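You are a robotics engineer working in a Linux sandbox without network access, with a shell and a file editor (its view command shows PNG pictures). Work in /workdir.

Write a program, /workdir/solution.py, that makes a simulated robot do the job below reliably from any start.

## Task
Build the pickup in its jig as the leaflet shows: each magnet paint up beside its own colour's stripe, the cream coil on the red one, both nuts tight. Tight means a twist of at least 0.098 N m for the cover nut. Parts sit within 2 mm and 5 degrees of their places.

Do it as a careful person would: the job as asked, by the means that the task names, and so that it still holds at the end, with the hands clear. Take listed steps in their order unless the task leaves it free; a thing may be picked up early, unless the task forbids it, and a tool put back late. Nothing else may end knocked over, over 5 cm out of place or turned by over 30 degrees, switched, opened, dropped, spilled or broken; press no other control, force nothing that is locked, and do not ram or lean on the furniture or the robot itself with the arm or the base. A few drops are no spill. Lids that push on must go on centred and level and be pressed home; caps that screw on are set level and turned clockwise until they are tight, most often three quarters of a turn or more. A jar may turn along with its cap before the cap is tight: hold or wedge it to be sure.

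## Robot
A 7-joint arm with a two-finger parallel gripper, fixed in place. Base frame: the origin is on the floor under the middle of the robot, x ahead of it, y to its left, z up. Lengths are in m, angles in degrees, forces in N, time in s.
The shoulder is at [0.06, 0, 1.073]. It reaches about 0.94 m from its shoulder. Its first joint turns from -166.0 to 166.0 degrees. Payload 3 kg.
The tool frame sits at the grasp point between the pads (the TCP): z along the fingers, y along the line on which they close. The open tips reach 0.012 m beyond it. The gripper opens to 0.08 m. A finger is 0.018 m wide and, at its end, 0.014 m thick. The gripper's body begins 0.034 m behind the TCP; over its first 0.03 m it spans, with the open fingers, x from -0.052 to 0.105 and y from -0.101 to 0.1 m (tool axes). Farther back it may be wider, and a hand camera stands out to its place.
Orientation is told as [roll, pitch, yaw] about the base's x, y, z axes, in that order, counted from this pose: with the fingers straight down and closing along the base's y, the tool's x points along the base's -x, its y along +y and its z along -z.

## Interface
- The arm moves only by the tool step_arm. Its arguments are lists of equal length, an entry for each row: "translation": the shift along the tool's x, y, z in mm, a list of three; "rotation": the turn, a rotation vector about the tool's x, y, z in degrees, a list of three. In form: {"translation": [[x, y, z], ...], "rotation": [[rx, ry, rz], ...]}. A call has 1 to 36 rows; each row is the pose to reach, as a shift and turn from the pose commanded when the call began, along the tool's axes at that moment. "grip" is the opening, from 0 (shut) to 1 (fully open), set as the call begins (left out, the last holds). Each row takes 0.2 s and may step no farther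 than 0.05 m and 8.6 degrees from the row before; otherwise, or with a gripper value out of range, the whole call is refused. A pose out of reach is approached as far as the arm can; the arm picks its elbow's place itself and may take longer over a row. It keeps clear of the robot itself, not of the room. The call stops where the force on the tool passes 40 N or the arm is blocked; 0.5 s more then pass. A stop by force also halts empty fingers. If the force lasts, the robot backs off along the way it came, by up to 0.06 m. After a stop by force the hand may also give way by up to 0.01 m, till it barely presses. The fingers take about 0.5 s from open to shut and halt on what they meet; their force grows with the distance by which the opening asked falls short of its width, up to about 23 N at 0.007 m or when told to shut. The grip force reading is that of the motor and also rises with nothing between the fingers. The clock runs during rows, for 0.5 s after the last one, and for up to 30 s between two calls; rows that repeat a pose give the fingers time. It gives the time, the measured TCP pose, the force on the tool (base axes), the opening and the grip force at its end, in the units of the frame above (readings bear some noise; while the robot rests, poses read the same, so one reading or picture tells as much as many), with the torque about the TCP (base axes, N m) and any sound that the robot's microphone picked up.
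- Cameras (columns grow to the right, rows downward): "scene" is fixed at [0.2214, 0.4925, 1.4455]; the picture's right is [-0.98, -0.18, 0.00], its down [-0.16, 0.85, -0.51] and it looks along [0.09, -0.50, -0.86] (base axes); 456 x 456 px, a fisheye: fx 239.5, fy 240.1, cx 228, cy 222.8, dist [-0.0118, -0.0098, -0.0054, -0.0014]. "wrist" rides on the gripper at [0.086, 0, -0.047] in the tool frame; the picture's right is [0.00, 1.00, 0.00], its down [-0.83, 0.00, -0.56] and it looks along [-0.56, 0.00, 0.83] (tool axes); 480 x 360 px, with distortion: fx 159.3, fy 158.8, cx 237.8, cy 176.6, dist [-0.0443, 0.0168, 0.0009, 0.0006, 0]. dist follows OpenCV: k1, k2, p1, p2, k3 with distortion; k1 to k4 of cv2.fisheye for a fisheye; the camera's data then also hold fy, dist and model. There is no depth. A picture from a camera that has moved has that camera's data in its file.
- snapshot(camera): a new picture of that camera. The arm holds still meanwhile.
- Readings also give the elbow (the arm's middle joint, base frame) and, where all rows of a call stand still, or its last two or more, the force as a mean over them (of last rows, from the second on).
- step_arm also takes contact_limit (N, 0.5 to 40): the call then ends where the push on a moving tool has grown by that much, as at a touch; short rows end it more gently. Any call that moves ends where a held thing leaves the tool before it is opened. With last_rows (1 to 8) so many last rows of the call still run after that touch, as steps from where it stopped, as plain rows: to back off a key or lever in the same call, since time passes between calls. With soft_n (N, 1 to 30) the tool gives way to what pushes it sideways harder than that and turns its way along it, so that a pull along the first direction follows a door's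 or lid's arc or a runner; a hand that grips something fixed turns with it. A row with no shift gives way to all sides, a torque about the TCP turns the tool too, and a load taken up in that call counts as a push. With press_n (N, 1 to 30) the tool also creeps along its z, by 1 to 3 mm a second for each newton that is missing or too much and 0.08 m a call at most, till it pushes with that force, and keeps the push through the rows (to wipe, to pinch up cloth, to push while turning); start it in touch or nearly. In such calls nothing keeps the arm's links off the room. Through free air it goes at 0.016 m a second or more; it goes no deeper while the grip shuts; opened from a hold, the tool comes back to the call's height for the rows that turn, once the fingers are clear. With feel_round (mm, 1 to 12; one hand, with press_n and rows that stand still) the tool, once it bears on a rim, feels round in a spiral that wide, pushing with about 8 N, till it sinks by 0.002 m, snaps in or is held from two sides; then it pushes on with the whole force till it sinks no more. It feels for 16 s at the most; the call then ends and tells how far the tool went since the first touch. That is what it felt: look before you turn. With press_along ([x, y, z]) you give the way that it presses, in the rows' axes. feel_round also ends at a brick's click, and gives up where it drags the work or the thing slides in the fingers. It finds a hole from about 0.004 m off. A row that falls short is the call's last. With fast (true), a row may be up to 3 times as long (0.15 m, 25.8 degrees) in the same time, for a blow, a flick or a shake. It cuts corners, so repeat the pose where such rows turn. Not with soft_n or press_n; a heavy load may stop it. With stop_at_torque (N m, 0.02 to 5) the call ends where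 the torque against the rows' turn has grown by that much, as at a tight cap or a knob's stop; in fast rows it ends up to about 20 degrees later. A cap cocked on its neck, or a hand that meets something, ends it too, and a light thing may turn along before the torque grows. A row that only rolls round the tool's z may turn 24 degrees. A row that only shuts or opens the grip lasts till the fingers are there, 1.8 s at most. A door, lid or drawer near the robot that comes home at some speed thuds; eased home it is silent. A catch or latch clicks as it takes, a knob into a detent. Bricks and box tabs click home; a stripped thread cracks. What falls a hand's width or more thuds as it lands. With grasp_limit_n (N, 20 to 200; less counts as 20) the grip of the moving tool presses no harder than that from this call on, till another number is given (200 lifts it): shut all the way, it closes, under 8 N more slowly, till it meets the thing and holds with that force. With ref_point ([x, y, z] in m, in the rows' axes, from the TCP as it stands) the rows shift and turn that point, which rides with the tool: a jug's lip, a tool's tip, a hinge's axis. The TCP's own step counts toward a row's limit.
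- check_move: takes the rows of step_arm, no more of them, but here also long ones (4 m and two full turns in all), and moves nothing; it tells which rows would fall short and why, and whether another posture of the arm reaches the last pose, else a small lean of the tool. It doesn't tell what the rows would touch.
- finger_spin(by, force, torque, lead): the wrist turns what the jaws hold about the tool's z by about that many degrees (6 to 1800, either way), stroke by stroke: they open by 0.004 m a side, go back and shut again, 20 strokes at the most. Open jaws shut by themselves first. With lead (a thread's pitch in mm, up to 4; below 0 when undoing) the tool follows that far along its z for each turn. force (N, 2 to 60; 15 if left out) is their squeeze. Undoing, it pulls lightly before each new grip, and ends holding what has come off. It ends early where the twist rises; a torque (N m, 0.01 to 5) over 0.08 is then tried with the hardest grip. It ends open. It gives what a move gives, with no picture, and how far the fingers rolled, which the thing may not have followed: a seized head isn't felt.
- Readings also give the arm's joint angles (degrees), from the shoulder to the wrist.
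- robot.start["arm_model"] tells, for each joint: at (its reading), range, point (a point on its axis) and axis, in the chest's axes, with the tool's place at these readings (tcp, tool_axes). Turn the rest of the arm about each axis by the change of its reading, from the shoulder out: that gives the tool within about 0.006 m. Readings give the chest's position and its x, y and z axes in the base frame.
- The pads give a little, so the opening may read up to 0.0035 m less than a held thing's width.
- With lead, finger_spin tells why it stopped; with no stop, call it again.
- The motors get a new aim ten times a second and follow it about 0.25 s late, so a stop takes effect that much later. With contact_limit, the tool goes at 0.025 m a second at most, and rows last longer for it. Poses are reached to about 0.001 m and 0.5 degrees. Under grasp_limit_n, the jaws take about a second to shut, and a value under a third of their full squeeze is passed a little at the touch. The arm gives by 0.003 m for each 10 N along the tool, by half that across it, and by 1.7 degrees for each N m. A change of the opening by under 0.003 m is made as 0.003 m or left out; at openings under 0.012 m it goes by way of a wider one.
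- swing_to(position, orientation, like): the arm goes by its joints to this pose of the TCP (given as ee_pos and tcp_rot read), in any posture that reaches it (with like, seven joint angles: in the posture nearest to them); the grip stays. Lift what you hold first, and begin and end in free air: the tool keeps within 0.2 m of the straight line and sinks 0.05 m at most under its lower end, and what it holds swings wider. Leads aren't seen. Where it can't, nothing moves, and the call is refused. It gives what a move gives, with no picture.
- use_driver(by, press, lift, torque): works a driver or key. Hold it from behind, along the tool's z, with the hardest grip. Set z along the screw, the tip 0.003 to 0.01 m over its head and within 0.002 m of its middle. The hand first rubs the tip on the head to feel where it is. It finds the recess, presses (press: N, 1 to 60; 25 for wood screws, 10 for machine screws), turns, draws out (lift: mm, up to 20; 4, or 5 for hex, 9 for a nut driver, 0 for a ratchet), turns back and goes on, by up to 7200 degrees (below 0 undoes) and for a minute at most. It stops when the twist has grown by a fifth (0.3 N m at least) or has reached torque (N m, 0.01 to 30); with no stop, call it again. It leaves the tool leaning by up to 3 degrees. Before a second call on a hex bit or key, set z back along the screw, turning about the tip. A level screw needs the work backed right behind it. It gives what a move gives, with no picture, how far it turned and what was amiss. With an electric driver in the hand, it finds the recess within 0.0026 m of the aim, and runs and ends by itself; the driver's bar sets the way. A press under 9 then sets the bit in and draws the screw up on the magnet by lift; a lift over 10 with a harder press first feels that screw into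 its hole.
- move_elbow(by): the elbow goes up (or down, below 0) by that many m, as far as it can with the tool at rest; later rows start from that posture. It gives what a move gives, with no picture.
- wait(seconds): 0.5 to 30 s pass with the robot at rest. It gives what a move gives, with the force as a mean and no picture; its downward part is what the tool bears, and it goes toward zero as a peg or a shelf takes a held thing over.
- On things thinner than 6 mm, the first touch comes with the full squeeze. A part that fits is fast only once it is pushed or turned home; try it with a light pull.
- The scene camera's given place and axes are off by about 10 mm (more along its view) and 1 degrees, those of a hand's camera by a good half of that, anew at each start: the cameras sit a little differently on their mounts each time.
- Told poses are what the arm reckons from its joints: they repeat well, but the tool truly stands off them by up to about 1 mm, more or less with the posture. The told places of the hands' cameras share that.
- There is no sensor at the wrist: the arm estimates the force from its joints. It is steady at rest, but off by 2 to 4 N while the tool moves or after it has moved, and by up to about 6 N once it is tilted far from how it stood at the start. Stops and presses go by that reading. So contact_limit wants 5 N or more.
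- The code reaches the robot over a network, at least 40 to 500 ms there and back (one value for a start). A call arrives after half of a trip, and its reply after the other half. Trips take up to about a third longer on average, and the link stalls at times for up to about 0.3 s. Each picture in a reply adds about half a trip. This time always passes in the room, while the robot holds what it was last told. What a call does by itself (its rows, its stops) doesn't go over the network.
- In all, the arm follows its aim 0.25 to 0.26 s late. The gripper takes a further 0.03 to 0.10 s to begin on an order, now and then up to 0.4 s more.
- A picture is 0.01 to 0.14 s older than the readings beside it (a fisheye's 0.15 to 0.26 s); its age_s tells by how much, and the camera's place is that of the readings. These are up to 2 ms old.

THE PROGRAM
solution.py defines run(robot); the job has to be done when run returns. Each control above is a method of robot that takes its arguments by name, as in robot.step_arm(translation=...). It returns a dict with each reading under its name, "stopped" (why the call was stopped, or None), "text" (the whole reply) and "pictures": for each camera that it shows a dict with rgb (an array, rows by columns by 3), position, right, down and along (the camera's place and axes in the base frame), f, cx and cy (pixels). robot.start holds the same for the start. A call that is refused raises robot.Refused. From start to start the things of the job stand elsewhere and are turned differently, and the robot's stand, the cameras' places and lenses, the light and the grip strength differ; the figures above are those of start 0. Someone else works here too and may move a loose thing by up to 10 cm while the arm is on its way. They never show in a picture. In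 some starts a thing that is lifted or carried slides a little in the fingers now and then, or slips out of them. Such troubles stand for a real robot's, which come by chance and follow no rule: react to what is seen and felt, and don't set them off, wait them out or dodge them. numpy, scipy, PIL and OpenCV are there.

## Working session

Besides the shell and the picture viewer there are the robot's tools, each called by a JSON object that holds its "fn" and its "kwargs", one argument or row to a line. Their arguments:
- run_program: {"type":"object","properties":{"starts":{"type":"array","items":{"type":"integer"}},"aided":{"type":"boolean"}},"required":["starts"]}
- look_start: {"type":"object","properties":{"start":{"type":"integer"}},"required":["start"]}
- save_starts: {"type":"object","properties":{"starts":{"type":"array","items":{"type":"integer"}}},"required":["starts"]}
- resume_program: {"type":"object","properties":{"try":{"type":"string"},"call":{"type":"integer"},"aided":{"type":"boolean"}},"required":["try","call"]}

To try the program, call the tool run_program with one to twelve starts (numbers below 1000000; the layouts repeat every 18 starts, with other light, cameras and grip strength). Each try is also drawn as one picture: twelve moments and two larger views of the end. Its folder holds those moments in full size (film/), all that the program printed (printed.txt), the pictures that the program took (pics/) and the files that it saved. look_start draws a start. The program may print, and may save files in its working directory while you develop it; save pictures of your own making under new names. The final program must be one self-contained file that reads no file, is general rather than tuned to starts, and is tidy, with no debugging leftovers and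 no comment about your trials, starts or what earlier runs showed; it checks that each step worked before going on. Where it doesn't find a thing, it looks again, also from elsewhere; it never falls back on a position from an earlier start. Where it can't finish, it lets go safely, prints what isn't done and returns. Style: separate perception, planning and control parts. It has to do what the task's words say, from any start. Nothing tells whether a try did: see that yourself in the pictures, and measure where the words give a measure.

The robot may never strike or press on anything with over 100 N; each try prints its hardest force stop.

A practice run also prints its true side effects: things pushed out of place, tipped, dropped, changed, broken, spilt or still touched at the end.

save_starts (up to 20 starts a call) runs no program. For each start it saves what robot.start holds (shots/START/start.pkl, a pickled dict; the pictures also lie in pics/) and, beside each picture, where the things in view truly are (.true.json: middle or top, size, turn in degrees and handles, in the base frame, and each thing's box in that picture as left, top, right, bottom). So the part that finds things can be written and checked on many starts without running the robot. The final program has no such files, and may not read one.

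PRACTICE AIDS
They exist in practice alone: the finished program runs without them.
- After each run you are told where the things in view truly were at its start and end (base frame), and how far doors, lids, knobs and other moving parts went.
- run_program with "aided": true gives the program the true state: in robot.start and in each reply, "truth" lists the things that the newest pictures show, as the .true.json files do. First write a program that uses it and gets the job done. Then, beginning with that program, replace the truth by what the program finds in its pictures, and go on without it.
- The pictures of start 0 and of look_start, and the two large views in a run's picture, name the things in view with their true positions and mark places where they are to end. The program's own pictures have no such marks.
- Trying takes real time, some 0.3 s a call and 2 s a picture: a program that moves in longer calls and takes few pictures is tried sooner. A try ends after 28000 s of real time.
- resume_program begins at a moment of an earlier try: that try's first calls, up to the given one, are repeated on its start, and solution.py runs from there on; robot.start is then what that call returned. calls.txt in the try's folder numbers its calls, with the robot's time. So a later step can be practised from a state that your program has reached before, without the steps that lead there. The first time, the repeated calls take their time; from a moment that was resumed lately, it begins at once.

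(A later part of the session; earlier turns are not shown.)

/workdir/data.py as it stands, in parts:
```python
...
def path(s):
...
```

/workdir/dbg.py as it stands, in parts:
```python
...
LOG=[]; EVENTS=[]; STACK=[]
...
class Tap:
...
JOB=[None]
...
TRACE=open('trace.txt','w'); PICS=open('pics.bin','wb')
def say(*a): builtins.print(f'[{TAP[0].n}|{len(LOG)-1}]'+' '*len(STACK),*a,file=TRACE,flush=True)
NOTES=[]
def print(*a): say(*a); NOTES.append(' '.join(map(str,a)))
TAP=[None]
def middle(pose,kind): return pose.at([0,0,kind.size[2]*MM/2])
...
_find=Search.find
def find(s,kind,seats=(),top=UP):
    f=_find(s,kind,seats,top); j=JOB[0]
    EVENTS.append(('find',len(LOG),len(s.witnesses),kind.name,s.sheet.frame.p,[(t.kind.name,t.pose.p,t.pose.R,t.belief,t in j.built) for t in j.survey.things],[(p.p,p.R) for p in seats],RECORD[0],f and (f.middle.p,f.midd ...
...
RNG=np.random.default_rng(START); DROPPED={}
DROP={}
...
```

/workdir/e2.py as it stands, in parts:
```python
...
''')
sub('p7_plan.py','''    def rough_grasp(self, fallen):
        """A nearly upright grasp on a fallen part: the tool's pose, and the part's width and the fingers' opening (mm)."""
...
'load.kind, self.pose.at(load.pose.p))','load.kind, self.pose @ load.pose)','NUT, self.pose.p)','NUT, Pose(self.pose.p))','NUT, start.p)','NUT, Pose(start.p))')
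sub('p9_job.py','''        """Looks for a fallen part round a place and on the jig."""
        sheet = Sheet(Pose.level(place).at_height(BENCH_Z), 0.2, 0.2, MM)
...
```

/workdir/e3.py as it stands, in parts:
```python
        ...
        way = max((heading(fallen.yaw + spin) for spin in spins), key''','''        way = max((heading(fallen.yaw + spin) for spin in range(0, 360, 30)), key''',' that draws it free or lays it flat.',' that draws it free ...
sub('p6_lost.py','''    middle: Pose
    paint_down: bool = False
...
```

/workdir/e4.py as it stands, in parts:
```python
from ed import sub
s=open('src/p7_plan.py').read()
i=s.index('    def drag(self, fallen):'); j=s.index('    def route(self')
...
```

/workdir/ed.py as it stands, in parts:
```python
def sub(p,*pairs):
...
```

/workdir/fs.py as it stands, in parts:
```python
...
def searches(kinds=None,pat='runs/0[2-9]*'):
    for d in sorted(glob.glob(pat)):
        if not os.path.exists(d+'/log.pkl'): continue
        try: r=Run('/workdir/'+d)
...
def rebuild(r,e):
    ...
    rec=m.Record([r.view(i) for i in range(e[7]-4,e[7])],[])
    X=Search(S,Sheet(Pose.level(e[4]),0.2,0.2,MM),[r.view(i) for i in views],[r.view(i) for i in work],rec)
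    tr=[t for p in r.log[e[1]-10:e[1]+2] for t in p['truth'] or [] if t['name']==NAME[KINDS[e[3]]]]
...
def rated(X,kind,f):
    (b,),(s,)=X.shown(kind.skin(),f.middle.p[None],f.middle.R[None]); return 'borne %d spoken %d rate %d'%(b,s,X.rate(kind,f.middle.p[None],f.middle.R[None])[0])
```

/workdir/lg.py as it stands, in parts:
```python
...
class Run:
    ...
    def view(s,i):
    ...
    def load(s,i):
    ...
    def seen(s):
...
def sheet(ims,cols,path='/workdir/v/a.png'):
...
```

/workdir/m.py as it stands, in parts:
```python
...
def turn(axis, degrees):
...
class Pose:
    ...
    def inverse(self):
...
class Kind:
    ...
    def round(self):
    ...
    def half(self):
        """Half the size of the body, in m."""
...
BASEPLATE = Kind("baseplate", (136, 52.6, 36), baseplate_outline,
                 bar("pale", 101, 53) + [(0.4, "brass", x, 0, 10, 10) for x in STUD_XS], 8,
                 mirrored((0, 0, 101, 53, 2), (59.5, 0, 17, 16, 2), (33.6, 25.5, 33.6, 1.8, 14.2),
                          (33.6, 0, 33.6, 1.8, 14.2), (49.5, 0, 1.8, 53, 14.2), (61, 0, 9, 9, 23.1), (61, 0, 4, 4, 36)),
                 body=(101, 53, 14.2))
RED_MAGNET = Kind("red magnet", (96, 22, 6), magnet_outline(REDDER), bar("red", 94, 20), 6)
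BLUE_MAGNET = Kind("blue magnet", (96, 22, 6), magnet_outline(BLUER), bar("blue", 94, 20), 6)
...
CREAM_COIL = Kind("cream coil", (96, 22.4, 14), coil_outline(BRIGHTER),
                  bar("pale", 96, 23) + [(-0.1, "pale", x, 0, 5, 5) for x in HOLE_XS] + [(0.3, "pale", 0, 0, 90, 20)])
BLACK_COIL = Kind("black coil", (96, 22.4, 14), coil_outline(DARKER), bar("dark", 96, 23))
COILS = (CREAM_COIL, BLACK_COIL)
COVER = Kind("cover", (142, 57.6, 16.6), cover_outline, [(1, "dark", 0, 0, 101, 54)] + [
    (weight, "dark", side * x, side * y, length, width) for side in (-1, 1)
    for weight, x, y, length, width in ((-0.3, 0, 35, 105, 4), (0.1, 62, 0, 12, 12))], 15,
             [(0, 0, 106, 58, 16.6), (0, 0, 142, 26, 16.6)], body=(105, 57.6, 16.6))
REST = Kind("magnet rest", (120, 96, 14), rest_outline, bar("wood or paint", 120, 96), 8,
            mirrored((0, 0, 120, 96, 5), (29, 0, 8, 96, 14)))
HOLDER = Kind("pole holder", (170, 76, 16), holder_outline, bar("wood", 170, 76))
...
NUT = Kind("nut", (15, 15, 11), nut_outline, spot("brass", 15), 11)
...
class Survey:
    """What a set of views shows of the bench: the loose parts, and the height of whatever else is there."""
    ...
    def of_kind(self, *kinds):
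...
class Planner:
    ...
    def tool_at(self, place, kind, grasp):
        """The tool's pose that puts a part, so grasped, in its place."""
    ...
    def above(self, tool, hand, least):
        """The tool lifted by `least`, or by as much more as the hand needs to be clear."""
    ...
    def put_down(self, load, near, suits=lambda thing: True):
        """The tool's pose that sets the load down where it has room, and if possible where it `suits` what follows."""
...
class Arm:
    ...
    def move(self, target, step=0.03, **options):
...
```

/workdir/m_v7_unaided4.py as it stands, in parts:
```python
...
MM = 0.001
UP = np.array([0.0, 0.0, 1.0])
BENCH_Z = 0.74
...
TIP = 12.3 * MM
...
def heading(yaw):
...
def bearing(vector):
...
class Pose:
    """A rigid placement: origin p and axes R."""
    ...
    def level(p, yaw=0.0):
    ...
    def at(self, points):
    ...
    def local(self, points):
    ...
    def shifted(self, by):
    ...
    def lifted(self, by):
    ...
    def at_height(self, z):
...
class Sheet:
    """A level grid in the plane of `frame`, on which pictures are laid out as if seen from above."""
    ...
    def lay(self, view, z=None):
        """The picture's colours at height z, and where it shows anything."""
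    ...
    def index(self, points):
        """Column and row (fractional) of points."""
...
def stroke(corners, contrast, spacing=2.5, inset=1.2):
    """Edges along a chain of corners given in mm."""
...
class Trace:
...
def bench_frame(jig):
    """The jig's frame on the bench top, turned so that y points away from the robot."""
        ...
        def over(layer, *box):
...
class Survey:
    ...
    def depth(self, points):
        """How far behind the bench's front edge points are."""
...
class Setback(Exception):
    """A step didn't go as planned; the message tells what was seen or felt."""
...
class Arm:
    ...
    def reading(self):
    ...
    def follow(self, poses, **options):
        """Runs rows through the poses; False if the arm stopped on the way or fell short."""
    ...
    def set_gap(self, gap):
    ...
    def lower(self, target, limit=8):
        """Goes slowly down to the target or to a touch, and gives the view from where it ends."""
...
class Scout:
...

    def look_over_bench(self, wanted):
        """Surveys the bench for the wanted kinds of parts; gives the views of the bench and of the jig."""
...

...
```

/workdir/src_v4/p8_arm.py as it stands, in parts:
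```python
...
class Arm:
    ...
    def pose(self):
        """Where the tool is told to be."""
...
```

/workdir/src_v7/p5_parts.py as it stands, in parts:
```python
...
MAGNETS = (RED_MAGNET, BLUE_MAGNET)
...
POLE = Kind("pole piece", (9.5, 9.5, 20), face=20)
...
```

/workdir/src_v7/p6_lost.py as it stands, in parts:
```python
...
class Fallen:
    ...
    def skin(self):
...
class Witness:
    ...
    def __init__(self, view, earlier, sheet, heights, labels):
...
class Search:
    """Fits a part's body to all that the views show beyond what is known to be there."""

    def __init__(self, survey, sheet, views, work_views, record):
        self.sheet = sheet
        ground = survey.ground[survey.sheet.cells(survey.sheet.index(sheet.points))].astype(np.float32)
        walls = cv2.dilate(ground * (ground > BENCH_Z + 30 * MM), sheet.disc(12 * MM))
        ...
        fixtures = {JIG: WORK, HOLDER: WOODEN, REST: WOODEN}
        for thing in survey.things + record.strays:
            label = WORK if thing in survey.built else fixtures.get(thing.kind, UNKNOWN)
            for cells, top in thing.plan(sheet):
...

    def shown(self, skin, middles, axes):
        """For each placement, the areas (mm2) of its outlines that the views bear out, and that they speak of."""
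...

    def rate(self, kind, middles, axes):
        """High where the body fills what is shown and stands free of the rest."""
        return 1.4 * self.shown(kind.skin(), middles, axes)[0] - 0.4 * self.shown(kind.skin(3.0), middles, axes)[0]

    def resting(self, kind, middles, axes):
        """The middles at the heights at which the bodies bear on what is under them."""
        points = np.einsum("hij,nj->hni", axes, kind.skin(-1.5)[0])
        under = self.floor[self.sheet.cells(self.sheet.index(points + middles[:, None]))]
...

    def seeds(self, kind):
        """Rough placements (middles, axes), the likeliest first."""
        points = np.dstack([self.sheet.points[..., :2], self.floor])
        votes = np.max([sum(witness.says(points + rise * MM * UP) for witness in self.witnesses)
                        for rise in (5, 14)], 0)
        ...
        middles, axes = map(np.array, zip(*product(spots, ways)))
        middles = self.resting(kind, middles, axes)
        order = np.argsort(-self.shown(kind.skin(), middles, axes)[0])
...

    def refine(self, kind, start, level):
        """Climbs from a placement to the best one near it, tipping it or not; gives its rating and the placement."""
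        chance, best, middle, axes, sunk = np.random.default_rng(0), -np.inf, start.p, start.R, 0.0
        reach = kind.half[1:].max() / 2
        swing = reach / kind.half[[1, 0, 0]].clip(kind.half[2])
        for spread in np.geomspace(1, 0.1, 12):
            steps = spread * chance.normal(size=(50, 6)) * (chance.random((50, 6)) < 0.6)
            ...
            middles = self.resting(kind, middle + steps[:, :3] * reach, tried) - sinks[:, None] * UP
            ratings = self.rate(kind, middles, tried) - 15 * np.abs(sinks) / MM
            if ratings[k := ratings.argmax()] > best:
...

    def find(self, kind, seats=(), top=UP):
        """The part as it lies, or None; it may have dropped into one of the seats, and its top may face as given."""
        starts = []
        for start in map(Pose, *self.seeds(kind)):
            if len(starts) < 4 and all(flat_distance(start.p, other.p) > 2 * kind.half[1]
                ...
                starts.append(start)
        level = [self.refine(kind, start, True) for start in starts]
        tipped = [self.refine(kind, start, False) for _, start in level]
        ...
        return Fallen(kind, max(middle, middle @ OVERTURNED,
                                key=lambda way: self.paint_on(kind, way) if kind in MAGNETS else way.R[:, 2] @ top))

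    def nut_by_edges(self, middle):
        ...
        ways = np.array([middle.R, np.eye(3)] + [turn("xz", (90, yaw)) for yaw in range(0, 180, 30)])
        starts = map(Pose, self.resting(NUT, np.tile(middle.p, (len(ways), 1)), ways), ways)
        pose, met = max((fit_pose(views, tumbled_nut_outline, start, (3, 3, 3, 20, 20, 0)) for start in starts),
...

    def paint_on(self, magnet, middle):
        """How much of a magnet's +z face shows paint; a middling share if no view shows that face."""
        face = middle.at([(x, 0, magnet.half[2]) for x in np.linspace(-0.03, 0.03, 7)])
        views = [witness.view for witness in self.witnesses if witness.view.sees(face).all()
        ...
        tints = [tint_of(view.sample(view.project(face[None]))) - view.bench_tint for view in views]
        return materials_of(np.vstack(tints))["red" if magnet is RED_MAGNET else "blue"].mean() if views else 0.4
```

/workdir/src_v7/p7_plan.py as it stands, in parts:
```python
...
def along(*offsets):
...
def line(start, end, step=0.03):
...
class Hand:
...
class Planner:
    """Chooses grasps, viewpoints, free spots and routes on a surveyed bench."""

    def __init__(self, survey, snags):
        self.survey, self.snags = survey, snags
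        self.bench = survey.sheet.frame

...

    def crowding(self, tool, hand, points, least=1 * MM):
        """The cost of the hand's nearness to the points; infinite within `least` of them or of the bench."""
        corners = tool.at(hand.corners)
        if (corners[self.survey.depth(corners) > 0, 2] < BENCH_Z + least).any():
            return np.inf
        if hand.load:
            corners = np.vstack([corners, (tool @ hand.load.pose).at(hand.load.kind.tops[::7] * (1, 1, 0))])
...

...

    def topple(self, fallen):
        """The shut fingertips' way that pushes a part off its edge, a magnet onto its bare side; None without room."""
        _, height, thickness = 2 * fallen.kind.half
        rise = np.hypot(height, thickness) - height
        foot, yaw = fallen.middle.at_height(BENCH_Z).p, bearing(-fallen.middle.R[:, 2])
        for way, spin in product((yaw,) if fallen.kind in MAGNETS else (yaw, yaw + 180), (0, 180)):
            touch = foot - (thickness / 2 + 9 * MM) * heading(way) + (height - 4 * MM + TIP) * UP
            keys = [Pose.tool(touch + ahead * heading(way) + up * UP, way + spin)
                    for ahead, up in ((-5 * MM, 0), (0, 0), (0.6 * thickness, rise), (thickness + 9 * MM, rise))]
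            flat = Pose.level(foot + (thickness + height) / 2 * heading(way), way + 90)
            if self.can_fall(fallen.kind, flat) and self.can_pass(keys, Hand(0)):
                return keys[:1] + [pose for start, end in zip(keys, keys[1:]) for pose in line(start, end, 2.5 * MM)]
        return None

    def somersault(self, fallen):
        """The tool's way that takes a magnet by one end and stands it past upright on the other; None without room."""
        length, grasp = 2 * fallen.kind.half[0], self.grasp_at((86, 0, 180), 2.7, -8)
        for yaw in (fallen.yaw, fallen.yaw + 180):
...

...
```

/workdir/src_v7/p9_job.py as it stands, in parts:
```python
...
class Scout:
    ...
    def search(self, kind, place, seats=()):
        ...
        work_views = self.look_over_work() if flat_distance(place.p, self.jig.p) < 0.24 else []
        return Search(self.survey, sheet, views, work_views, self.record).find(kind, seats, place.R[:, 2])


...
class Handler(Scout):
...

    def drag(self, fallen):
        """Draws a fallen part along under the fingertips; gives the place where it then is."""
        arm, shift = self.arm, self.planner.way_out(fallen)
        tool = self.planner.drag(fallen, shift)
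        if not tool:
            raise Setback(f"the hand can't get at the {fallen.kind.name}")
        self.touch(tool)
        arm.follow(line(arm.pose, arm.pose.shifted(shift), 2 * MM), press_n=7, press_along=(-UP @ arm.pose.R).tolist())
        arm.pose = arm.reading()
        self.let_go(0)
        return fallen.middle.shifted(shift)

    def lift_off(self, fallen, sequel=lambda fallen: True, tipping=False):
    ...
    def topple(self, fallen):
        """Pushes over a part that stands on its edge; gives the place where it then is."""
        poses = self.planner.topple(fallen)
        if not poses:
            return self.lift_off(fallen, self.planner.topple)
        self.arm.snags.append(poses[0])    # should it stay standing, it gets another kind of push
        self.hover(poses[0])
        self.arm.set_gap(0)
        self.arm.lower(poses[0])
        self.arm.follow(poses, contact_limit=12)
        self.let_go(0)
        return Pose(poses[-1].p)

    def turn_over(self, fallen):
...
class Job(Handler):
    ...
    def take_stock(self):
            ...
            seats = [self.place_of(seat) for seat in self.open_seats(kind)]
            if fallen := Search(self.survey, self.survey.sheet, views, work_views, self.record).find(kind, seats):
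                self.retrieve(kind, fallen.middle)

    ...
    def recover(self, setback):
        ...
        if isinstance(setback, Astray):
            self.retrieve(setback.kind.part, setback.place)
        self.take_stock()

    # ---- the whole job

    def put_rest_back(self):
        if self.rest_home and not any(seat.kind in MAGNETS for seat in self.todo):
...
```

View /workdir/v/a.png

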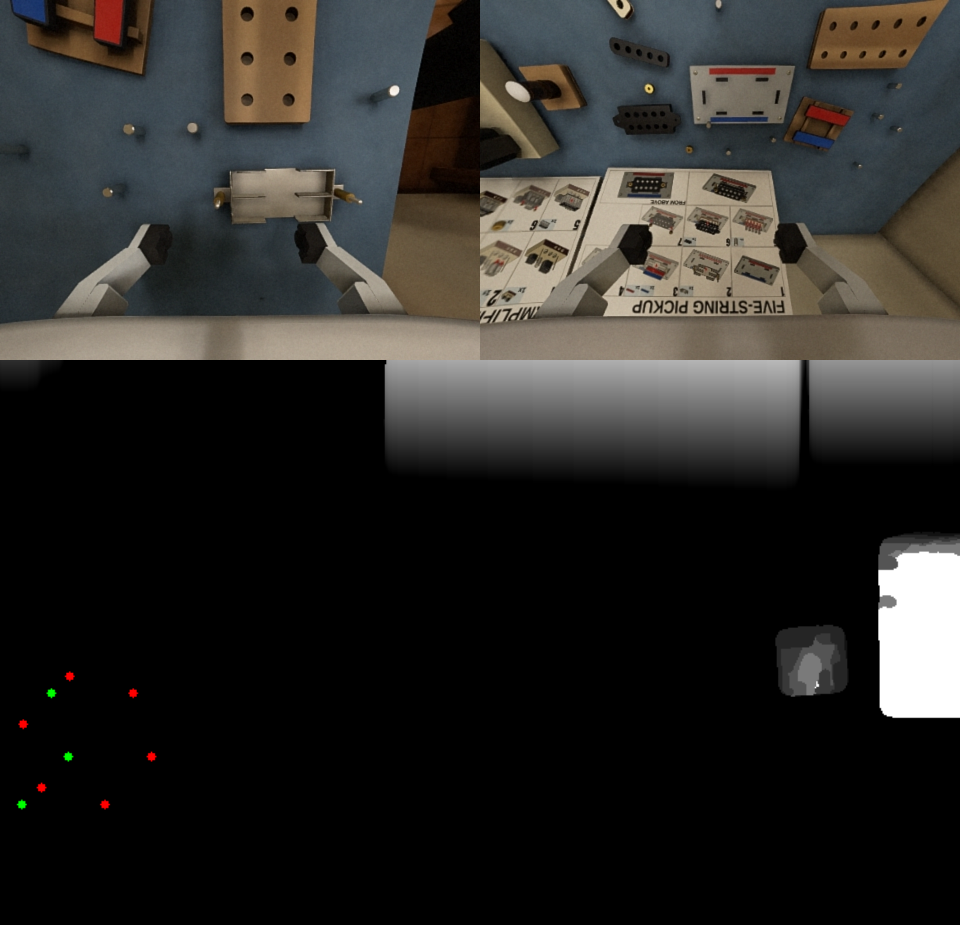

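```bash
cd /workdir; cat > t81.py <<'E'
from fs import *
ims=[];seen=set()
for d in sorted(glob.glob('runs/0[3-4]*'),reverse=True):
    st=int(d.split('start')[1])
    if st%18 in seen or not os.path.exists(d+'/log.pkl'): continue
    try: r=Run('/workdir/'+d)
    except Exception: continue
    idx=[i for i,p in enumerate(r.log) if p['tag'].endswith('look_over_bench')][:17]
    if len(idx)<17 or r.jig is None: continue
    seen.add(st%18)
    sh=Sheet(bench_frame(r.jig)@Pose.level([-0.4,0.05,0]),0.4,0.4,4*MM)
    vs=[r.view(i) for i in idx]
    cols,sn=zip(*[sh.lay(v) for v in vs]); rg=np.array([np.linalg.norm(sh.points-v.camera.p,axis=-1) for v in vs])
    k=np.argmin(np.where(sn,rg,9),0); im=np.take_along_axis(np.array(cols),k[None,...,None],0)[0]*np.any(sn,0)[...,None]
    im=np.ascontiguousarray(np.clip(im*1.3,0,255).astype(np.uint8)[::-1])
    for x in (-0.7,-0.6,-0.5): 
        c=int((x+0.8)/0.004); im[::4,c]=(255,255,0)
    cv2.putText(im,str(st%18),(3,14),0,0.5,(255,255,0),1); ims.append(im)
sheet(ims,6); print(sorted(seen))
E
python t81.py
```

```text
[0, 1, 2, 3, 4, 5, 6, 7, 8, 9, 10, 11, 12, 13, 14, 15, 16, 17]
```

View /workdir/v/a.png

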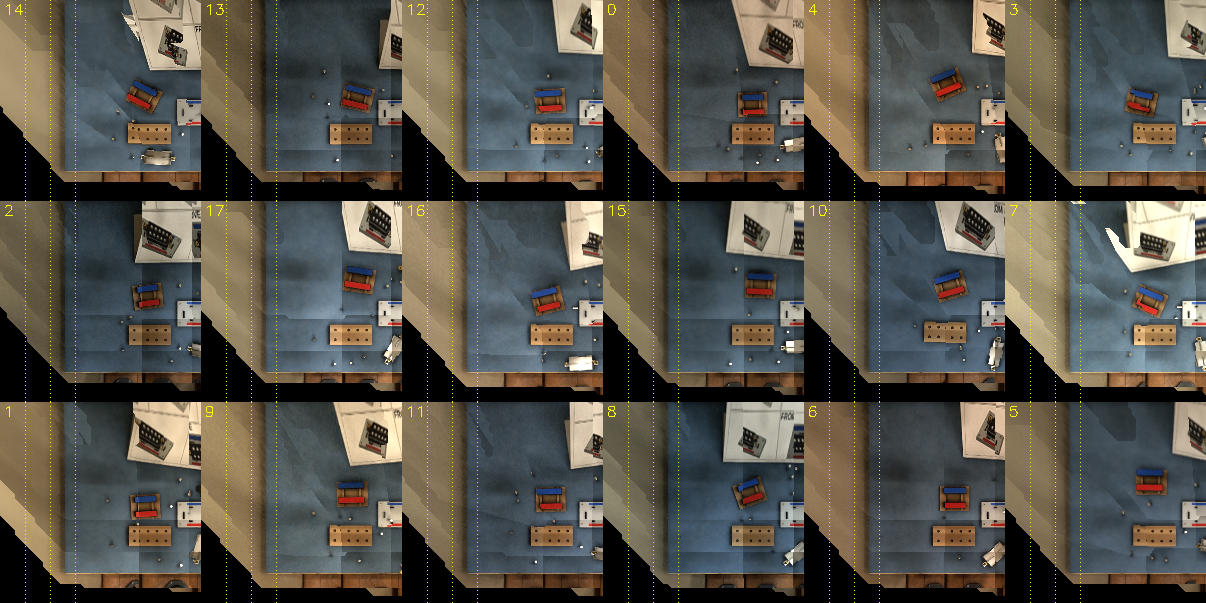

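```bash
cd /workdir; cat ed.py; cat > e1.py <<'E'
from ed import sub
sub('p7_plan.py','''    """Chooses grasps, viewpoints, free spots and routes on a surveyed bench."""

''','''    """Chooses grasps, viewpoints, free spots and routes on a surveyed bench."""

    WALL_X = -0.54    # the bench's left end stands against a wall

''',
'''        """The cost of the hand's nearness to the points; infinite within `least` of them or of the bench."""
        corners = tool.at(hand.corners)
        if (corners[self.survey.depth(corners) > 0, 2] < BENCH_Z + least).any():
            return np.inf
''','''        """The cost of the hand's nearness to the points; infinite within `least` of them, the bench or the wall."""
        corners = tool.at(hand.corners)
        if ((corners[self.survey.depth(corners) > 0, 2] < BENCH_Z + least).any()
                or self.bench.local(corners)[:, 0].min() < self.WALL_X + least):
            return np.inf
''')
import re
s=open('src/p7_plan.py').read()
a=s.index('    def topple(self'); b=s.index('    def somersault(')
s=s[:a]+'''    def topple(self, fallen):
        """The shut fingertips' pose on the rim of a part that stands on its edge, and the shift that tips it over.

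        A magnet has to fall onto its bare side. None without room.
        """
        _, height, thickness = 2 * fallen.kind.half
        foot, yaw = fallen.middle.at_height(BENCH_Z).p, bearing(-fallen.middle.R[:, 2])
        for way, spin in product((yaw,) if fallen.kind in MAGNETS else (yaw, yaw + 180), (0, 180)):
            tool = Pose.tool(foot + (thickness / 2 + 5.5 * MM) * heading(way) + (height + TIP) * UP, way + spin)
            shift = (height + 5 * MM) * heading(way)
            flat = Pose.level(foot + (thickness + height) / 2 * heading(way), way + 90)
            end = tool.shifted(shift).lifted(thickness - height)
            if self.can_fall(fallen.kind, flat) and self.can_pass([tool, end], Hand(0)):
                return tool, shift
        return None

'''+s[b:]
open('src/p7_plan.py','w').write(s)
sub('p9_job.py','''    def drag(self, fallen):
        """Draws a fallen part along under the fingertips; gives the place where it then is."""
        arm, shift = self.arm, self.planner.way_out(fallen)
        tool = self.planner.drag(fallen, shift)
        if not tool:
            raise Setback(f"the hand can't get at the {fallen.kind.name}")
        self.touch(tool)
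        arm.follow(line(arm.pose, arm.pose.shifted(shift), 2 * MM), press_n=7, press_along=(-UP @ arm.pose.R).tolist())
        arm.pose = arm.reading()
        self.let_go(0)
        return fallen.middle.shifted(shift)
''','''    def stroke(self, tool, shift, step):
        """Presses the shut fingertips on what is under a pose, and draws them along."""
        arm = self.arm
        self.touch(tool)
        arm.follow(line(arm.pose, arm.pose.shifted(shift), step), press_n=7, press_along=(-UP @ arm.pose.R).tolist())
        arm.pose = arm.reading()
        self.let_go(0)

    def drag(self, fallen):
        """Draws a fallen part along under the fingertips; gives the place where it then is."""
        shift = self.planner.way_out(fallen)
        tool = self.planner.drag(fallen, shift)
        if not tool:
            raise Setback(f"the hand can't get at the {fallen.kind.name}")
        self.stroke(tool, shift, 2 * MM)
        return fallen.middle.shifted(shift)
''',
'''        """Pushes over a part that stands on its edge; gives the place where it then is."""
        poses = self.planner.topple(fallen)
        if not poses:
            return self.lift_off(fallen, self.planner.topple)
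        self.arm.snags.append(poses[0])    # should it stay standing, it gets another kind of push
        self.hover(poses[0])
        self.arm.set_gap(0)
        self.arm.lower(poses[0])
        self.arm.follow(poses, contact_limit=12)
        self.let_go(0)
        return Pose(poses[-1].p)
''','''        """Tips over a part that stands on its edge, as one does a book; gives the place where it then is."""
        plan = self.planner.topple(fallen)
        if not plan:
            return self.lift_off(fallen, self.planner.topple)
        tool, shift = plan
        self.arm.snags.append(tool)    # should it stay standing, it is tried another way
        self.stroke(tool, shift, MM)
        return Pose(fallen.middle.p + shift)
''',
'''            self.retrieve(setback.kind.part, setback.place)
        self.take_stock()
''','''            self.retrieve(setback.kind.part, setback.place)
        for seat in self.open_seats(POLE)[:1]:    # a pole that has dropped into a hole hardly shows
            if self.feels_seated(seat):
                self.tick_off(seat, self.look_over_work())
        self.take_stock()
''')
E
python e1.py; sed -n 120,192p src/p5_parts.py
```

```text
def sub(p,*pairs):
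    p='/workdir/'+(p if p=='dbg.py' else 'src/'+p); s=open(p).read()
    for a,b in zip(pairs[::2],pairs[1::2]):
        assert a in s,(p,a); s=s.replace(a,b)
    open(p,'w').write(s)
    def skin(self, grown=0.0):
        """Points all over the body, from its middle, and their outward normals, as long as their areas (mm2)."""
        half = self.half / MM + grown
        spacing = max(2.0, np.sqrt(8 * half @ np.roll(half, 1) / 450))
        points, normals = [], []
        for axis, side in product(range(3), (-1, 1)):
            ticks = [np.arange(1 - count, count, 2) / count for count in np.ceil(2 * half / spacing)]
            ticks[axis] = [side]
            face = np.array(list(product(*ticks))) * half
            outward, area = np.tile(side * np.eye(3)[axis], (len(face), 1)), 4 * half.prod() / half[axis] / len(face)
            radius = np.linalg.norm(face[:, :2], axis=1, keepdims=True)
            if self.round and axis < 2:
                outward, area = face * (1, 1, 0) / radius, area * np.pi / 4
                face = face * UP + half[0] * outward
            keep = (radius[:, 0] < half[0]) | (axis < 2) | (not self.round)
            points.append(face[keep] * MM)
            normals.append(outward[keep] * area)
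        return np.vstack(points), np.vstack(normals)


def mirrored(*blocks):
    """The blocks with their mirror images in both axes."""
    return sorted({(i * x, j * y, *size) for x, y, *size in blocks for i in (-1, 1) for j in (-1, 1)})


BASEPLATE = Kind("baseplate", (136, 52.6, 36), baseplate_outline,
                 bar("pale", 101, 53) + [(0.4, "brass", x, 0, 10, 10) for x in STUD_XS], 8,
                 mirrored((0, 0, 101, 53, 2), (59.5, 0, 17, 16, 2), (33.6, 25.5, 33.6, 1.8, 14.2),
                          (33.6, 0, 33.6, 1.8, 14.2), (49.5, 0, 1.8, 53, 14.2), (61, 0, 9, 9, 23.1), (61, 0, 4, 4, 36)),
                 body=(101, 53, 14.2))
RED_MAGNET = Kind("red magnet", (96, 22, 6), magnet_outline(REDDER), bar("red", 94, 20), 6)
BLUE_MAGNET = Kind("blue magnet", (96, 22, 6), magnet_outline(BLUER), bar("blue", 94, 20), 6)
MAGNETS = (RED_MAGNET, BLUE_MAGNET)
CREAM_COIL = Kind("cream coil", (96, 22.4, 14), coil_outline(BRIGHTER),
                  bar("pale", 96, 23) + [(-0.1, "pale", x, 0, 5, 5) for x in HOLE_XS] + [(0.3, "pale", 0, 0, 90, 20)])
BLACK_COIL = Kind("black coil", (96, 22.4, 14), coil_outline(DARKER), bar("dark", 96, 23))
COILS = (CREAM_COIL, BLACK_COIL)
COVER = Kind("cover", (142, 57.6, 16.6), cover_outline, [(1, "dark", 0, 0, 101, 54)] + [
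    (weight, "dark", side * x, side * y, length, width) for side in (-1, 1)
    for weight, x, y, length, width in ((-0.3, 0, 35, 105, 4), (0.1, 62, 0, 12, 12))], 15,
             [(0, 0, 106, 58, 16.6), (0, 0, 142, 26, 16.6)], body=(105, 57.6, 16.6))
REST = Kind("magnet rest", (120, 96, 14), rest_outline, bar("wood or paint", 120, 96), 8,
            mirrored((0, 0, 120, 96, 5), (29, 0, 8, 96, 14)))
HOLDER = Kind("pole holder", (170, 76, 16), holder_outline, bar("wood", 170, 76))
JIG = Kind("jig", (186, 100, 12), blocks=mirrored((0, 0, 186, 100, 12), (37, 29.8, 22, 5, 17), (71, 0, 5, 24, 17)))
NUT = Kind("nut", (15, 15, 11), nut_outline, spot("brass", 15), 11)
POLE = Kind("pole piece", (9.5, 9.5, 20), face=20)
LYING_POLE = Kind("lying pole piece", (20, 9.5, 9.5), lying_pole_outline, bar("steel", 20, 9), 8)


@dataclass(eq=False)
class Thing:
    kind: Kind
    pose: Pose
    belief: float = 1.0

    @property
    def top(self):
        return self.pose.p[2] + self.kind.size[2] * MM

    def plan(self, sheet, margin=0.0):
        """The cells under each of its blocks, with the height of the block's top."""
        return [(sheet.covered(self.pose @ Pose.level([x * MM, y * MM, 0]), length + 2 * margin, width + 2 * margin),
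                 self.pose.p[2] + top * MM) for x, y, length, width, top in self.kind.solid]

    def footprint(self, sheet, margin=0.0):
        return np.any([cells for cells, _ in self.plan(sheet, margin)], 0)


def footprints(things, sheet, margin=0.0):
    return np.any([sheet.blank()] + [thing.footprint(sheet, margin) for thing in things], 0)
```

```bash
cd /workdir; cat > e2.py <<'E'
from ed import sub
sub('p6_lost.py',
'''    def __init__(self, survey, sheet, views, work_views, record):
        self.sheet = sheet
''','''    def __init__(self, kind, survey, sheet, views, work_views, record):
        self.kind, self.sheet = kind, sheet
''',
'''        for thing in survey.things + record.strays:
''','''        # What the survey took for a small loose part may be a bit of the fallen one.
        doubtful = [thing for thing in survey.loose
                    if thing.kind.small and not (kind.small and thing.belief > Survey.CERTAIN)]
        for thing in [thing for thing in survey.things if thing not in doubtful] + record.strays:
''',
'''    def rate(self, kind, middles, axes):
        """High where the body fills what is shown and stands free of the rest."""
        return 1.4 * self.shown(kind.skin(), middles, axes)[0] - 0.4 * self.shown(kind.skin(3.0), middles, axes)[0]

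    def resting(self, kind, middles, axes):
''','''    def rate(self, middles, axes):
        """High where the body fills what is shown and stands free of the rest."""
        body, grown = (self.shown(self.kind.skin(by), middles, axes)[0] for by in (0.0, 3.0))
        return 1.4 * body - 0.4 * grown

    def resting(self, middles, axes):
''',
'axes, kind.skin(-1.5)[0])','axes, self.kind.skin(-1.5)[0])',
'''    def seeds(self, kind):
        """Rough placements (middles, axes), the likeliest first."""
        points = np.dstack([self.sheet.points[..., :2], self.floor])
''','''    def seeds(self):
        """Rough placements (middles, axes), the likeliest first."""
        kind, points = self.kind, np.dstack([self.sheet.points[..., :2], self.floor])
''',
'self.resting(kind, ','self.resting(','self.resting(NUT, ','self.resting(','self.rate(kind, ','self.rate(',
'def refine(self, kind, start, level):','def refine(self, start, level):','self.refine(kind, ','self.refine(',
'''        reach = kind.half[1:].max() / 2
        swing = reach / kind.half[[1, 0, 0]].clip(kind.half[2])
''','''        half = self.kind.half
        reach = half[1:].max() / 2
        swing = reach / half[[1, 0, 0]].clip(half[2])
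''',
'def find(self, kind, seats=(), top=UP):','def find(self, seats=(), top=UP):',
'''        starts = []
        for start in map(Pose, *self.seeds(kind)):''','''        kind, starts = self.kind, []
        for start in map(Pose, *self.seeds()):''',
'self.paint_on(kind, way)','self.paint_on(way)',
'''    def paint_on(self, magnet, middle):''','''    def paint_on(self, middle):''',
'magnet.half[2]) for x','self.kind.half[2]) for x','if magnet is RED_MAGNET','if self.kind is RED_MAGNET')
sub('p9_job.py','Search(self.survey, sheet, views, work_views, self.record).find(kind, seats, place.R[:, 2])','Search(kind, self.survey, sheet, views, work_views, self.record).find(seats, place.R[:, 2])',
'Search(self.survey, self.survey.sheet, views, work_views, self.record).find(kind, seats)','Search(kind, self.survey, self.survey.sheet, views, work_views, self.record).find(seats)')
sub('dbg.py','''def find(s,kind,seats=(),top=UP):
    f=_find(s,kind,seats,top); j=JOB[0]''','''def find(s,seats=(),top=UP):
    f=_find(s,seats,top); j=JOB[0]; kind=s.kind''')
E
python e2.py; sed -i 's/X=Search(S,/X=Search(KINDS[e[3]],S,/; s/X.rate(kind,/X.rate(/' fs.py; sh mk.sh; awk 'length>120' m.py; python -c "import m"
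cat > drop.py <<'E'
DROP.update({POLE:0.4,NUT:1,RED_MAGNET:1,BLUE_MAGNET:1,BLACK_COIL:1,CREAM_COIL:1,BASEPLATE:1,COVER:1})
E
cat > xwood.py <<'E'

def run(robot):
    np.set_printoptions(suppress=True, precision=4, linewidth=200)
    TAP[0]=Tap(robot); j=JOB[0]=Job(TAP[0]); arm=j.arm
    try:
        j.recover(Setback('start'))
        for n,kind in enumerate([BLACK_COIL,POLE,NUT,POLE,POLE,NUT,POLE,CREAM_COIL]):
          try:
            seat=next(s for s in j.todo if s.kind is kind)
            j.fetch(seat); load=arm.load
            if kind in COILS:
                spot=j.planner.put_down(load,j.planner.bench.at([0.1,-0.13,0]))
                for attempt in range(1):
                    t=spot.lifted(0.03); j.travel(t)
                    t=Pose(t.p,t.R@turn('x',38)); t=j.planner.above(t.lifted(-0.02),Hand(arm.gap+10,arm.gap),0).lifted(0.004); arm.move(t)
            else:
                base=j.survey.of_kind(HOLDER if n%4!=0 else REST)[0]
                tool=j.planner.tool_at(base.pose@Pose.level(RNG.uniform(-1,1,3)*(0.06,0.02,0)),kind,load.pose.inverse())
                t=Pose(np.r_[tool.p[:2],BENCH_Z+0.03],turn('z',RNG.normal()*15)@tool.R@turn('y',RNG.choice([-25,25])))
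                t=j.planner.above(t,Hand(arm.gap+10,arm.gap,load=load),0).lifted(0.003)
                j.travel(t)
            say('DROP',kind.name,(j.jig.local((t@load.pose).p)*1000).round())
            arm.set_gap(arm.gap+12); place=arm.pose@load.pose; j.let_go(30)
            j.retrieve(kind,place)
            j.take_stock() if n in (1,4) else None
          except Setback as e:
            print('Setback',e); j.free_hand()
    except Exception: traceback.print_exc(file=TRACE); NOTES.append('CRASH')
    finally:
        PICS.close(); pickle.dump((LOG,EVENTS),open('log.pkl','wb')); builtins.print(NOTES)
E
sh bld.sh xwood.py
```

```text
(no output)
```

{"fn": "run_program", "kwargs": {
  "starts": [1089,1090,1091,1092],
  "aided": true
}}

```text
start 1089: the program ran to its end; ended at 993 s after 591 calls; force stops 0; side effects: none; picture: runs/050_start1089/film.png
truly, at the start (base frame, m): baseplate middle [0.288, 0.398, 0.758], turned 167.0 degrees; red magnet middle [0.289, 0.754, 0.757], turned -44.0 degrees; cream coil middle [0.414, 0.336, 0.747], turned 79.0 degrees; blue magnet middle [0.326, 0.793, 0.757], turned -44.0 degrees; black coil middle [0.495, 0.405, 0.747], turned -45.0 degrees; pole piece middle [0.138, 0.823, 0.75], turned -127.0 degrees; pole piece middle [0.075, 0.66, 0.75], turned -111.0 degrees; pickup cover middle [0.538, 0.541, 0.748], turned -121.0 degrees; cover nut middle [0.69, 0.5, 0.745], turned 74.0 degrees; cover nut middle [0.729, 0.547, 0.745], turned 107.0 degrees; cage nut middle [0.699, 0.216, 0.905], turned -45.0 degrees; rectifier valve middle [0.726, 0.189, 0.843], turned -45.0 degrees; valve cage middle [0.765, 0.15, 0.864], turned -45.0 degrees; power valve middle [0.764, 0.151, 0.846],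 turned -45.0 degrees; burnt valve middle [0.622, 0.315, 0.786], turned -45.0 degrees; valve holder middle [0.622, 0.315, 0.75], turned -41.0 degrees
truly, at the end (base frame, m): baseplate middle [0.288, 0.398, 0.758], turned 167.0 degrees; cream coil middle [0.322, 0.533, 0.747], turned 135.0 degrees; black coil middle [0.464, 0.378, 0.747], turned -50.0 degrees; pole piece middle [0.27, 0.723, 0.745], turned -138.0 degrees; pole piece middle [0.412, 0.535, 0.762], turned 29.0 degrees; pole piece middle [0.378, 0.521, 0.762], turned 88.0 degrees; pole piece middle [0.337, 0.602, 0.762], turned -105.0 degrees; pole piece middle [0.172, 0.675, 0.761], turned 66.0 degrees; pole piece middle [0.215, 0.641, 0.761], turned -146.0 degrees; pickup cover middle [0.538, 0.541, 0.748], turned -121.0 degrees; cover nut middle [0.206, 0.56, 0.748], turned 114.0 degrees; pole holder middle [0.183, 0.663, 0.748], turned -45.0 degrees; magnet rest middle [0.307, 0.774, 0.747], turned -44.0 degrees; pickup leaflet middle [0.604, 0.797, 0.873], turned -40.0 degrees; burnt valve middle [0.622, 0.315, 0.786], turned -45.0 degrees; valve holder middle [0.622, 0.315, 0.75], turned -41.0 degrees
['SLIP nut step 0', 'Setback the nut has slipped from the fingers']

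start 1090: the program ran to its end; ended at 953 s after 541 calls; force stops 0; side effects: none; picture: runs/050_start1090/film.png
truly, at the start (base frame, m): baseplate middle [0.424, 0.319, 0.758], turned -12.0 degrees; red magnet middle [0.665, 0.491, 0.757], turned -74.0 degrees; cream coil middle [0.426, 0.212, 0.747], turned 145.0 degrees; blue magnet middle [0.717, 0.506, 0.757], turned -74.0 degrees; black coil middle [0.555, 0.051, 0.747], turned -95.0 degrees; pole piece middle [0.634, 0.276, 0.762], turned -16.0 degrees; pole piece middle [0.395, 0.446, 0.75], turned -67.0 degrees; pole piece middle [0.663, 0.261, 0.75], turned -49.0 degrees; pole piece middle [0.447, 0.459, 0.745], turned -85.0 degrees; pole piece middle [0.521, 0.278, 0.75], turned 17.0 degrees; pole piece middle [0.514, 0.391, 0.75], turned 134.0 degrees; pole piece middle [0.521, 0.313, 0.75], turned 52.0 degrees; pickup cover middle [0.642, 0.116, 0.748], turned 91.0 degrees; cover nut middle [0.715, 0.107, 0.745], turned -22.0 degrees; cover nut middle [0.752, -0.002, 0.745], turned -115.0 degrees; cage nut middle [0.547, -0.191, 0.905], turned -90.0 degrees
truly, at the end (base frame, m): baseplate middle [0.424, 0.319, 0.758], turned -12.0 degrees; cream coil middle [0.483, 0.18, 0.747], turned -90.0 degrees; black coil middle [0.552, 0.088, 0.747], turned -90.0 degrees; pole piece middle [0.634, 0.276, 0.762], turned -16.0 degrees; pole piece middle [0.521, 0.278, 0.75], turned 17.0 degrees; pole piece middle [0.521, 0.313, 0.75], turned 52.0 degrees; pickup cover middle [0.642, 0.116, 0.748], turned 91.0 degrees; pole holder middle [0.508, 0.522, 0.748], turned -91.0 degrees; burnt valve middle [0.563, -0.067, 0.786], turned -90.0 degrees; valve holder middle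 [0.563, -0.067, 0.75], turned -86.0 degrees; magnet rest middle [0.691, 0.499, 0.747], turned -74.0 degrees; pickup leaflet middle [0.902, 0.295, 0.873], turned -98.0 degrees
['Setback something is in the way on the bench']

start 1091: the program ran to its end; ended at 765 s after 497 calls; force stops 0; side effects: none; picture: runs/050_start1091/film.png
truly, at the start (base frame, m): baseplate middle [0.396, 0.343, 0.758], turned -55.0 degrees; red magnet middle [0.371, 0.642, 0.757], turned -44.0 degrees; cream coil middle [0.487, 0.256, 0.747], turned 54.0 degrees; blue magnet middle [0.409, 0.682, 0.757], turned -44.0 degrees; black coil middle [0.624, 0.211, 0.747], turned -50.0 degrees; pole piece middle [0.185, 0.676, 0.75], turned 53.0 degrees; pole piece middle [0.292, 0.746, 0.75], turned 144.0 degrees; pole piece middle [0.308, 0.773, 0.75], turned 85.0 degrees; pole piece middle [0.165, 0.53, 0.75], turned 44.0 degrees; pole piece middle [0.41, 0.775, 0.75], turned -126.0 degrees; pole piece middle [0.338, 0.584, 0.75], turned 86.0 degrees; pole piece middle [0.576, 0.582, 0.75], turned -34.0 degrees; pole piece middle [0.492, 0.37, 0.75], turned -125.0 degrees; pole piece middle [0.546, 0.511, 0.745], turned 134.0 degrees; pole piece middle [0.341, 0.446, 0.75], turned -123.0 degrees; pickup cover middle [0.631, 0.332, 0.748], turned -50.0 degrees
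truly, at the end (base frame, m): baseplate middle [0.396, 0.343, 0.758], turned -55.0 degrees; red magnet middle [0.371, 0.642, 0.757], turned -44.0 degrees; cream coil middle [0.543, 0.232, 0.747], turned 48.0 degrees; blue magnet middle [0.409, 0.682, 0.757], turned -44.0 degrees; black coil middle [0.598, 0.177, 0.747], turned -135.0 degrees; pole piece middle [0.325, 0.512, 0.761], turned 11.0 degrees; pole piece middle [0.267, 0.591, 0.761], turned 63.0 degrees; pole piece middle [0.338, 0.584, 0.75], turned 86.0 degrees; pole piece middle [0.576, 0.582, 0.75], turned -34.0 degrees; pole piece middle [0.25, 0.586, 0.761], turned -133.0 degrees; pole piece middle [0.546, 0.511, 0.745], turned 134.0 degrees; pole piece middle [0.231, 0.66, 0.745], turned -160.0 degrees; pickup cover middle [0.631, 0.332, 0.748], turned -50.0 degrees; cover nut middle [0.252, 0.566, 0.763], turned -25.0 degrees; cover nut middle [0.26, 0.452, 0.745], turned 101.0 degrees; burnt valve middle [0.728, 0.209, 0.786], turned -45.0 degrees
['Setback there is no free way for the hand', 'Setback the fingers met something over the nut', 'Setback the fingers met something over the pole piece']

start 1092: the program ran to its end; ended at 905 s after 555 calls; force stops 1, the hardest at 40 N; side effects: none; picture: runs/050_start1092/film.png
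truly, at the start (base frame, m): baseplate middle [0.249, 0.449, 0.758], turned -17.0 degrees; red magnet middle [0.185, 0.738, 0.757], turned -42.0 degrees; cream coil middle [0.365, 0.269, 0.747], turned -52.0 degrees; blue magnet middle [0.22, 0.779, 0.757], turned -42.0 degrees; black coil middle [0.411, 0.425, 0.747], turned -34.0 degrees; pole piece middle [0.291, 0.634, 0.762], turned 132.0 degrees; pole piece middle [0.29, 0.317, 0.75], turned -155.0 degrees; pole piece middle [0.357, 0.658, 0.75], turned 65.0 degrees; pickup cover middle [0.577, 0.455, 0.748], turned 110.0 degrees; cover nut middle [0.453, 0.594, 0.745], turned 11.0 degrees; cover nut middle [0.601, 0.557, 0.745], turned 82.0 degrees; burnt valve middle [0.552, 0.315, 0.786], turned -45.0 degrees; cage nut middle [0.628, 0.216, 0.905], turned -45.0 degrees; valve holder middle [0.552, 0.315, 0.75], turned -41.0 degrees; rectifier valve middle [0.655, 0.189, 0.843], turned -45.0 degrees; valve cage middle [0.694, 0.15, 0.864], turned -45.0 degrees
truly, at the end (base frame, m): baseplate middle [0.248, 0.451, 0.758], turned -16.0 degrees; red magnet middle [0.185, 0.738, 0.757], turned -42.0 degrees; cream coil middle [0.273, 0.385, 0.747], turned -22.0 degrees; blue magnet middle [0.22, 0.779, 0.757], turned -42.0 degrees; black coil middle [0.353, 0.43, 0.747], turned 35.0 degrees; pole piece middle [0.072, 0.701, 0.761], turned -158.0 degrees; pickup cover middle [0.577, 0.455, 0.748], turned 110.0 degrees; cover nut middle [0.054, 0.692, 0.761], turned 83.0 degrees; cover nut middle [-0.011, 0.653, 0.745], turned -168.0 degrees; pole holder middle [0.112, 0.663, 0.748], turned -45.0 degrees; burnt valve middle [0.552, 0.315, 0.786], turned -45.0 degrees; valve holder middle [0.552, 0.315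, 0.75], turned -41.0 degrees; magnet rest middle [0.203, 0.759, 0.747], turned -42.0 degrees
['Setback the fingers met something over the nut', 'Setback the fingers met something over the nut', 'Setback the fingers shut to 0 mm on the pole piece']
```

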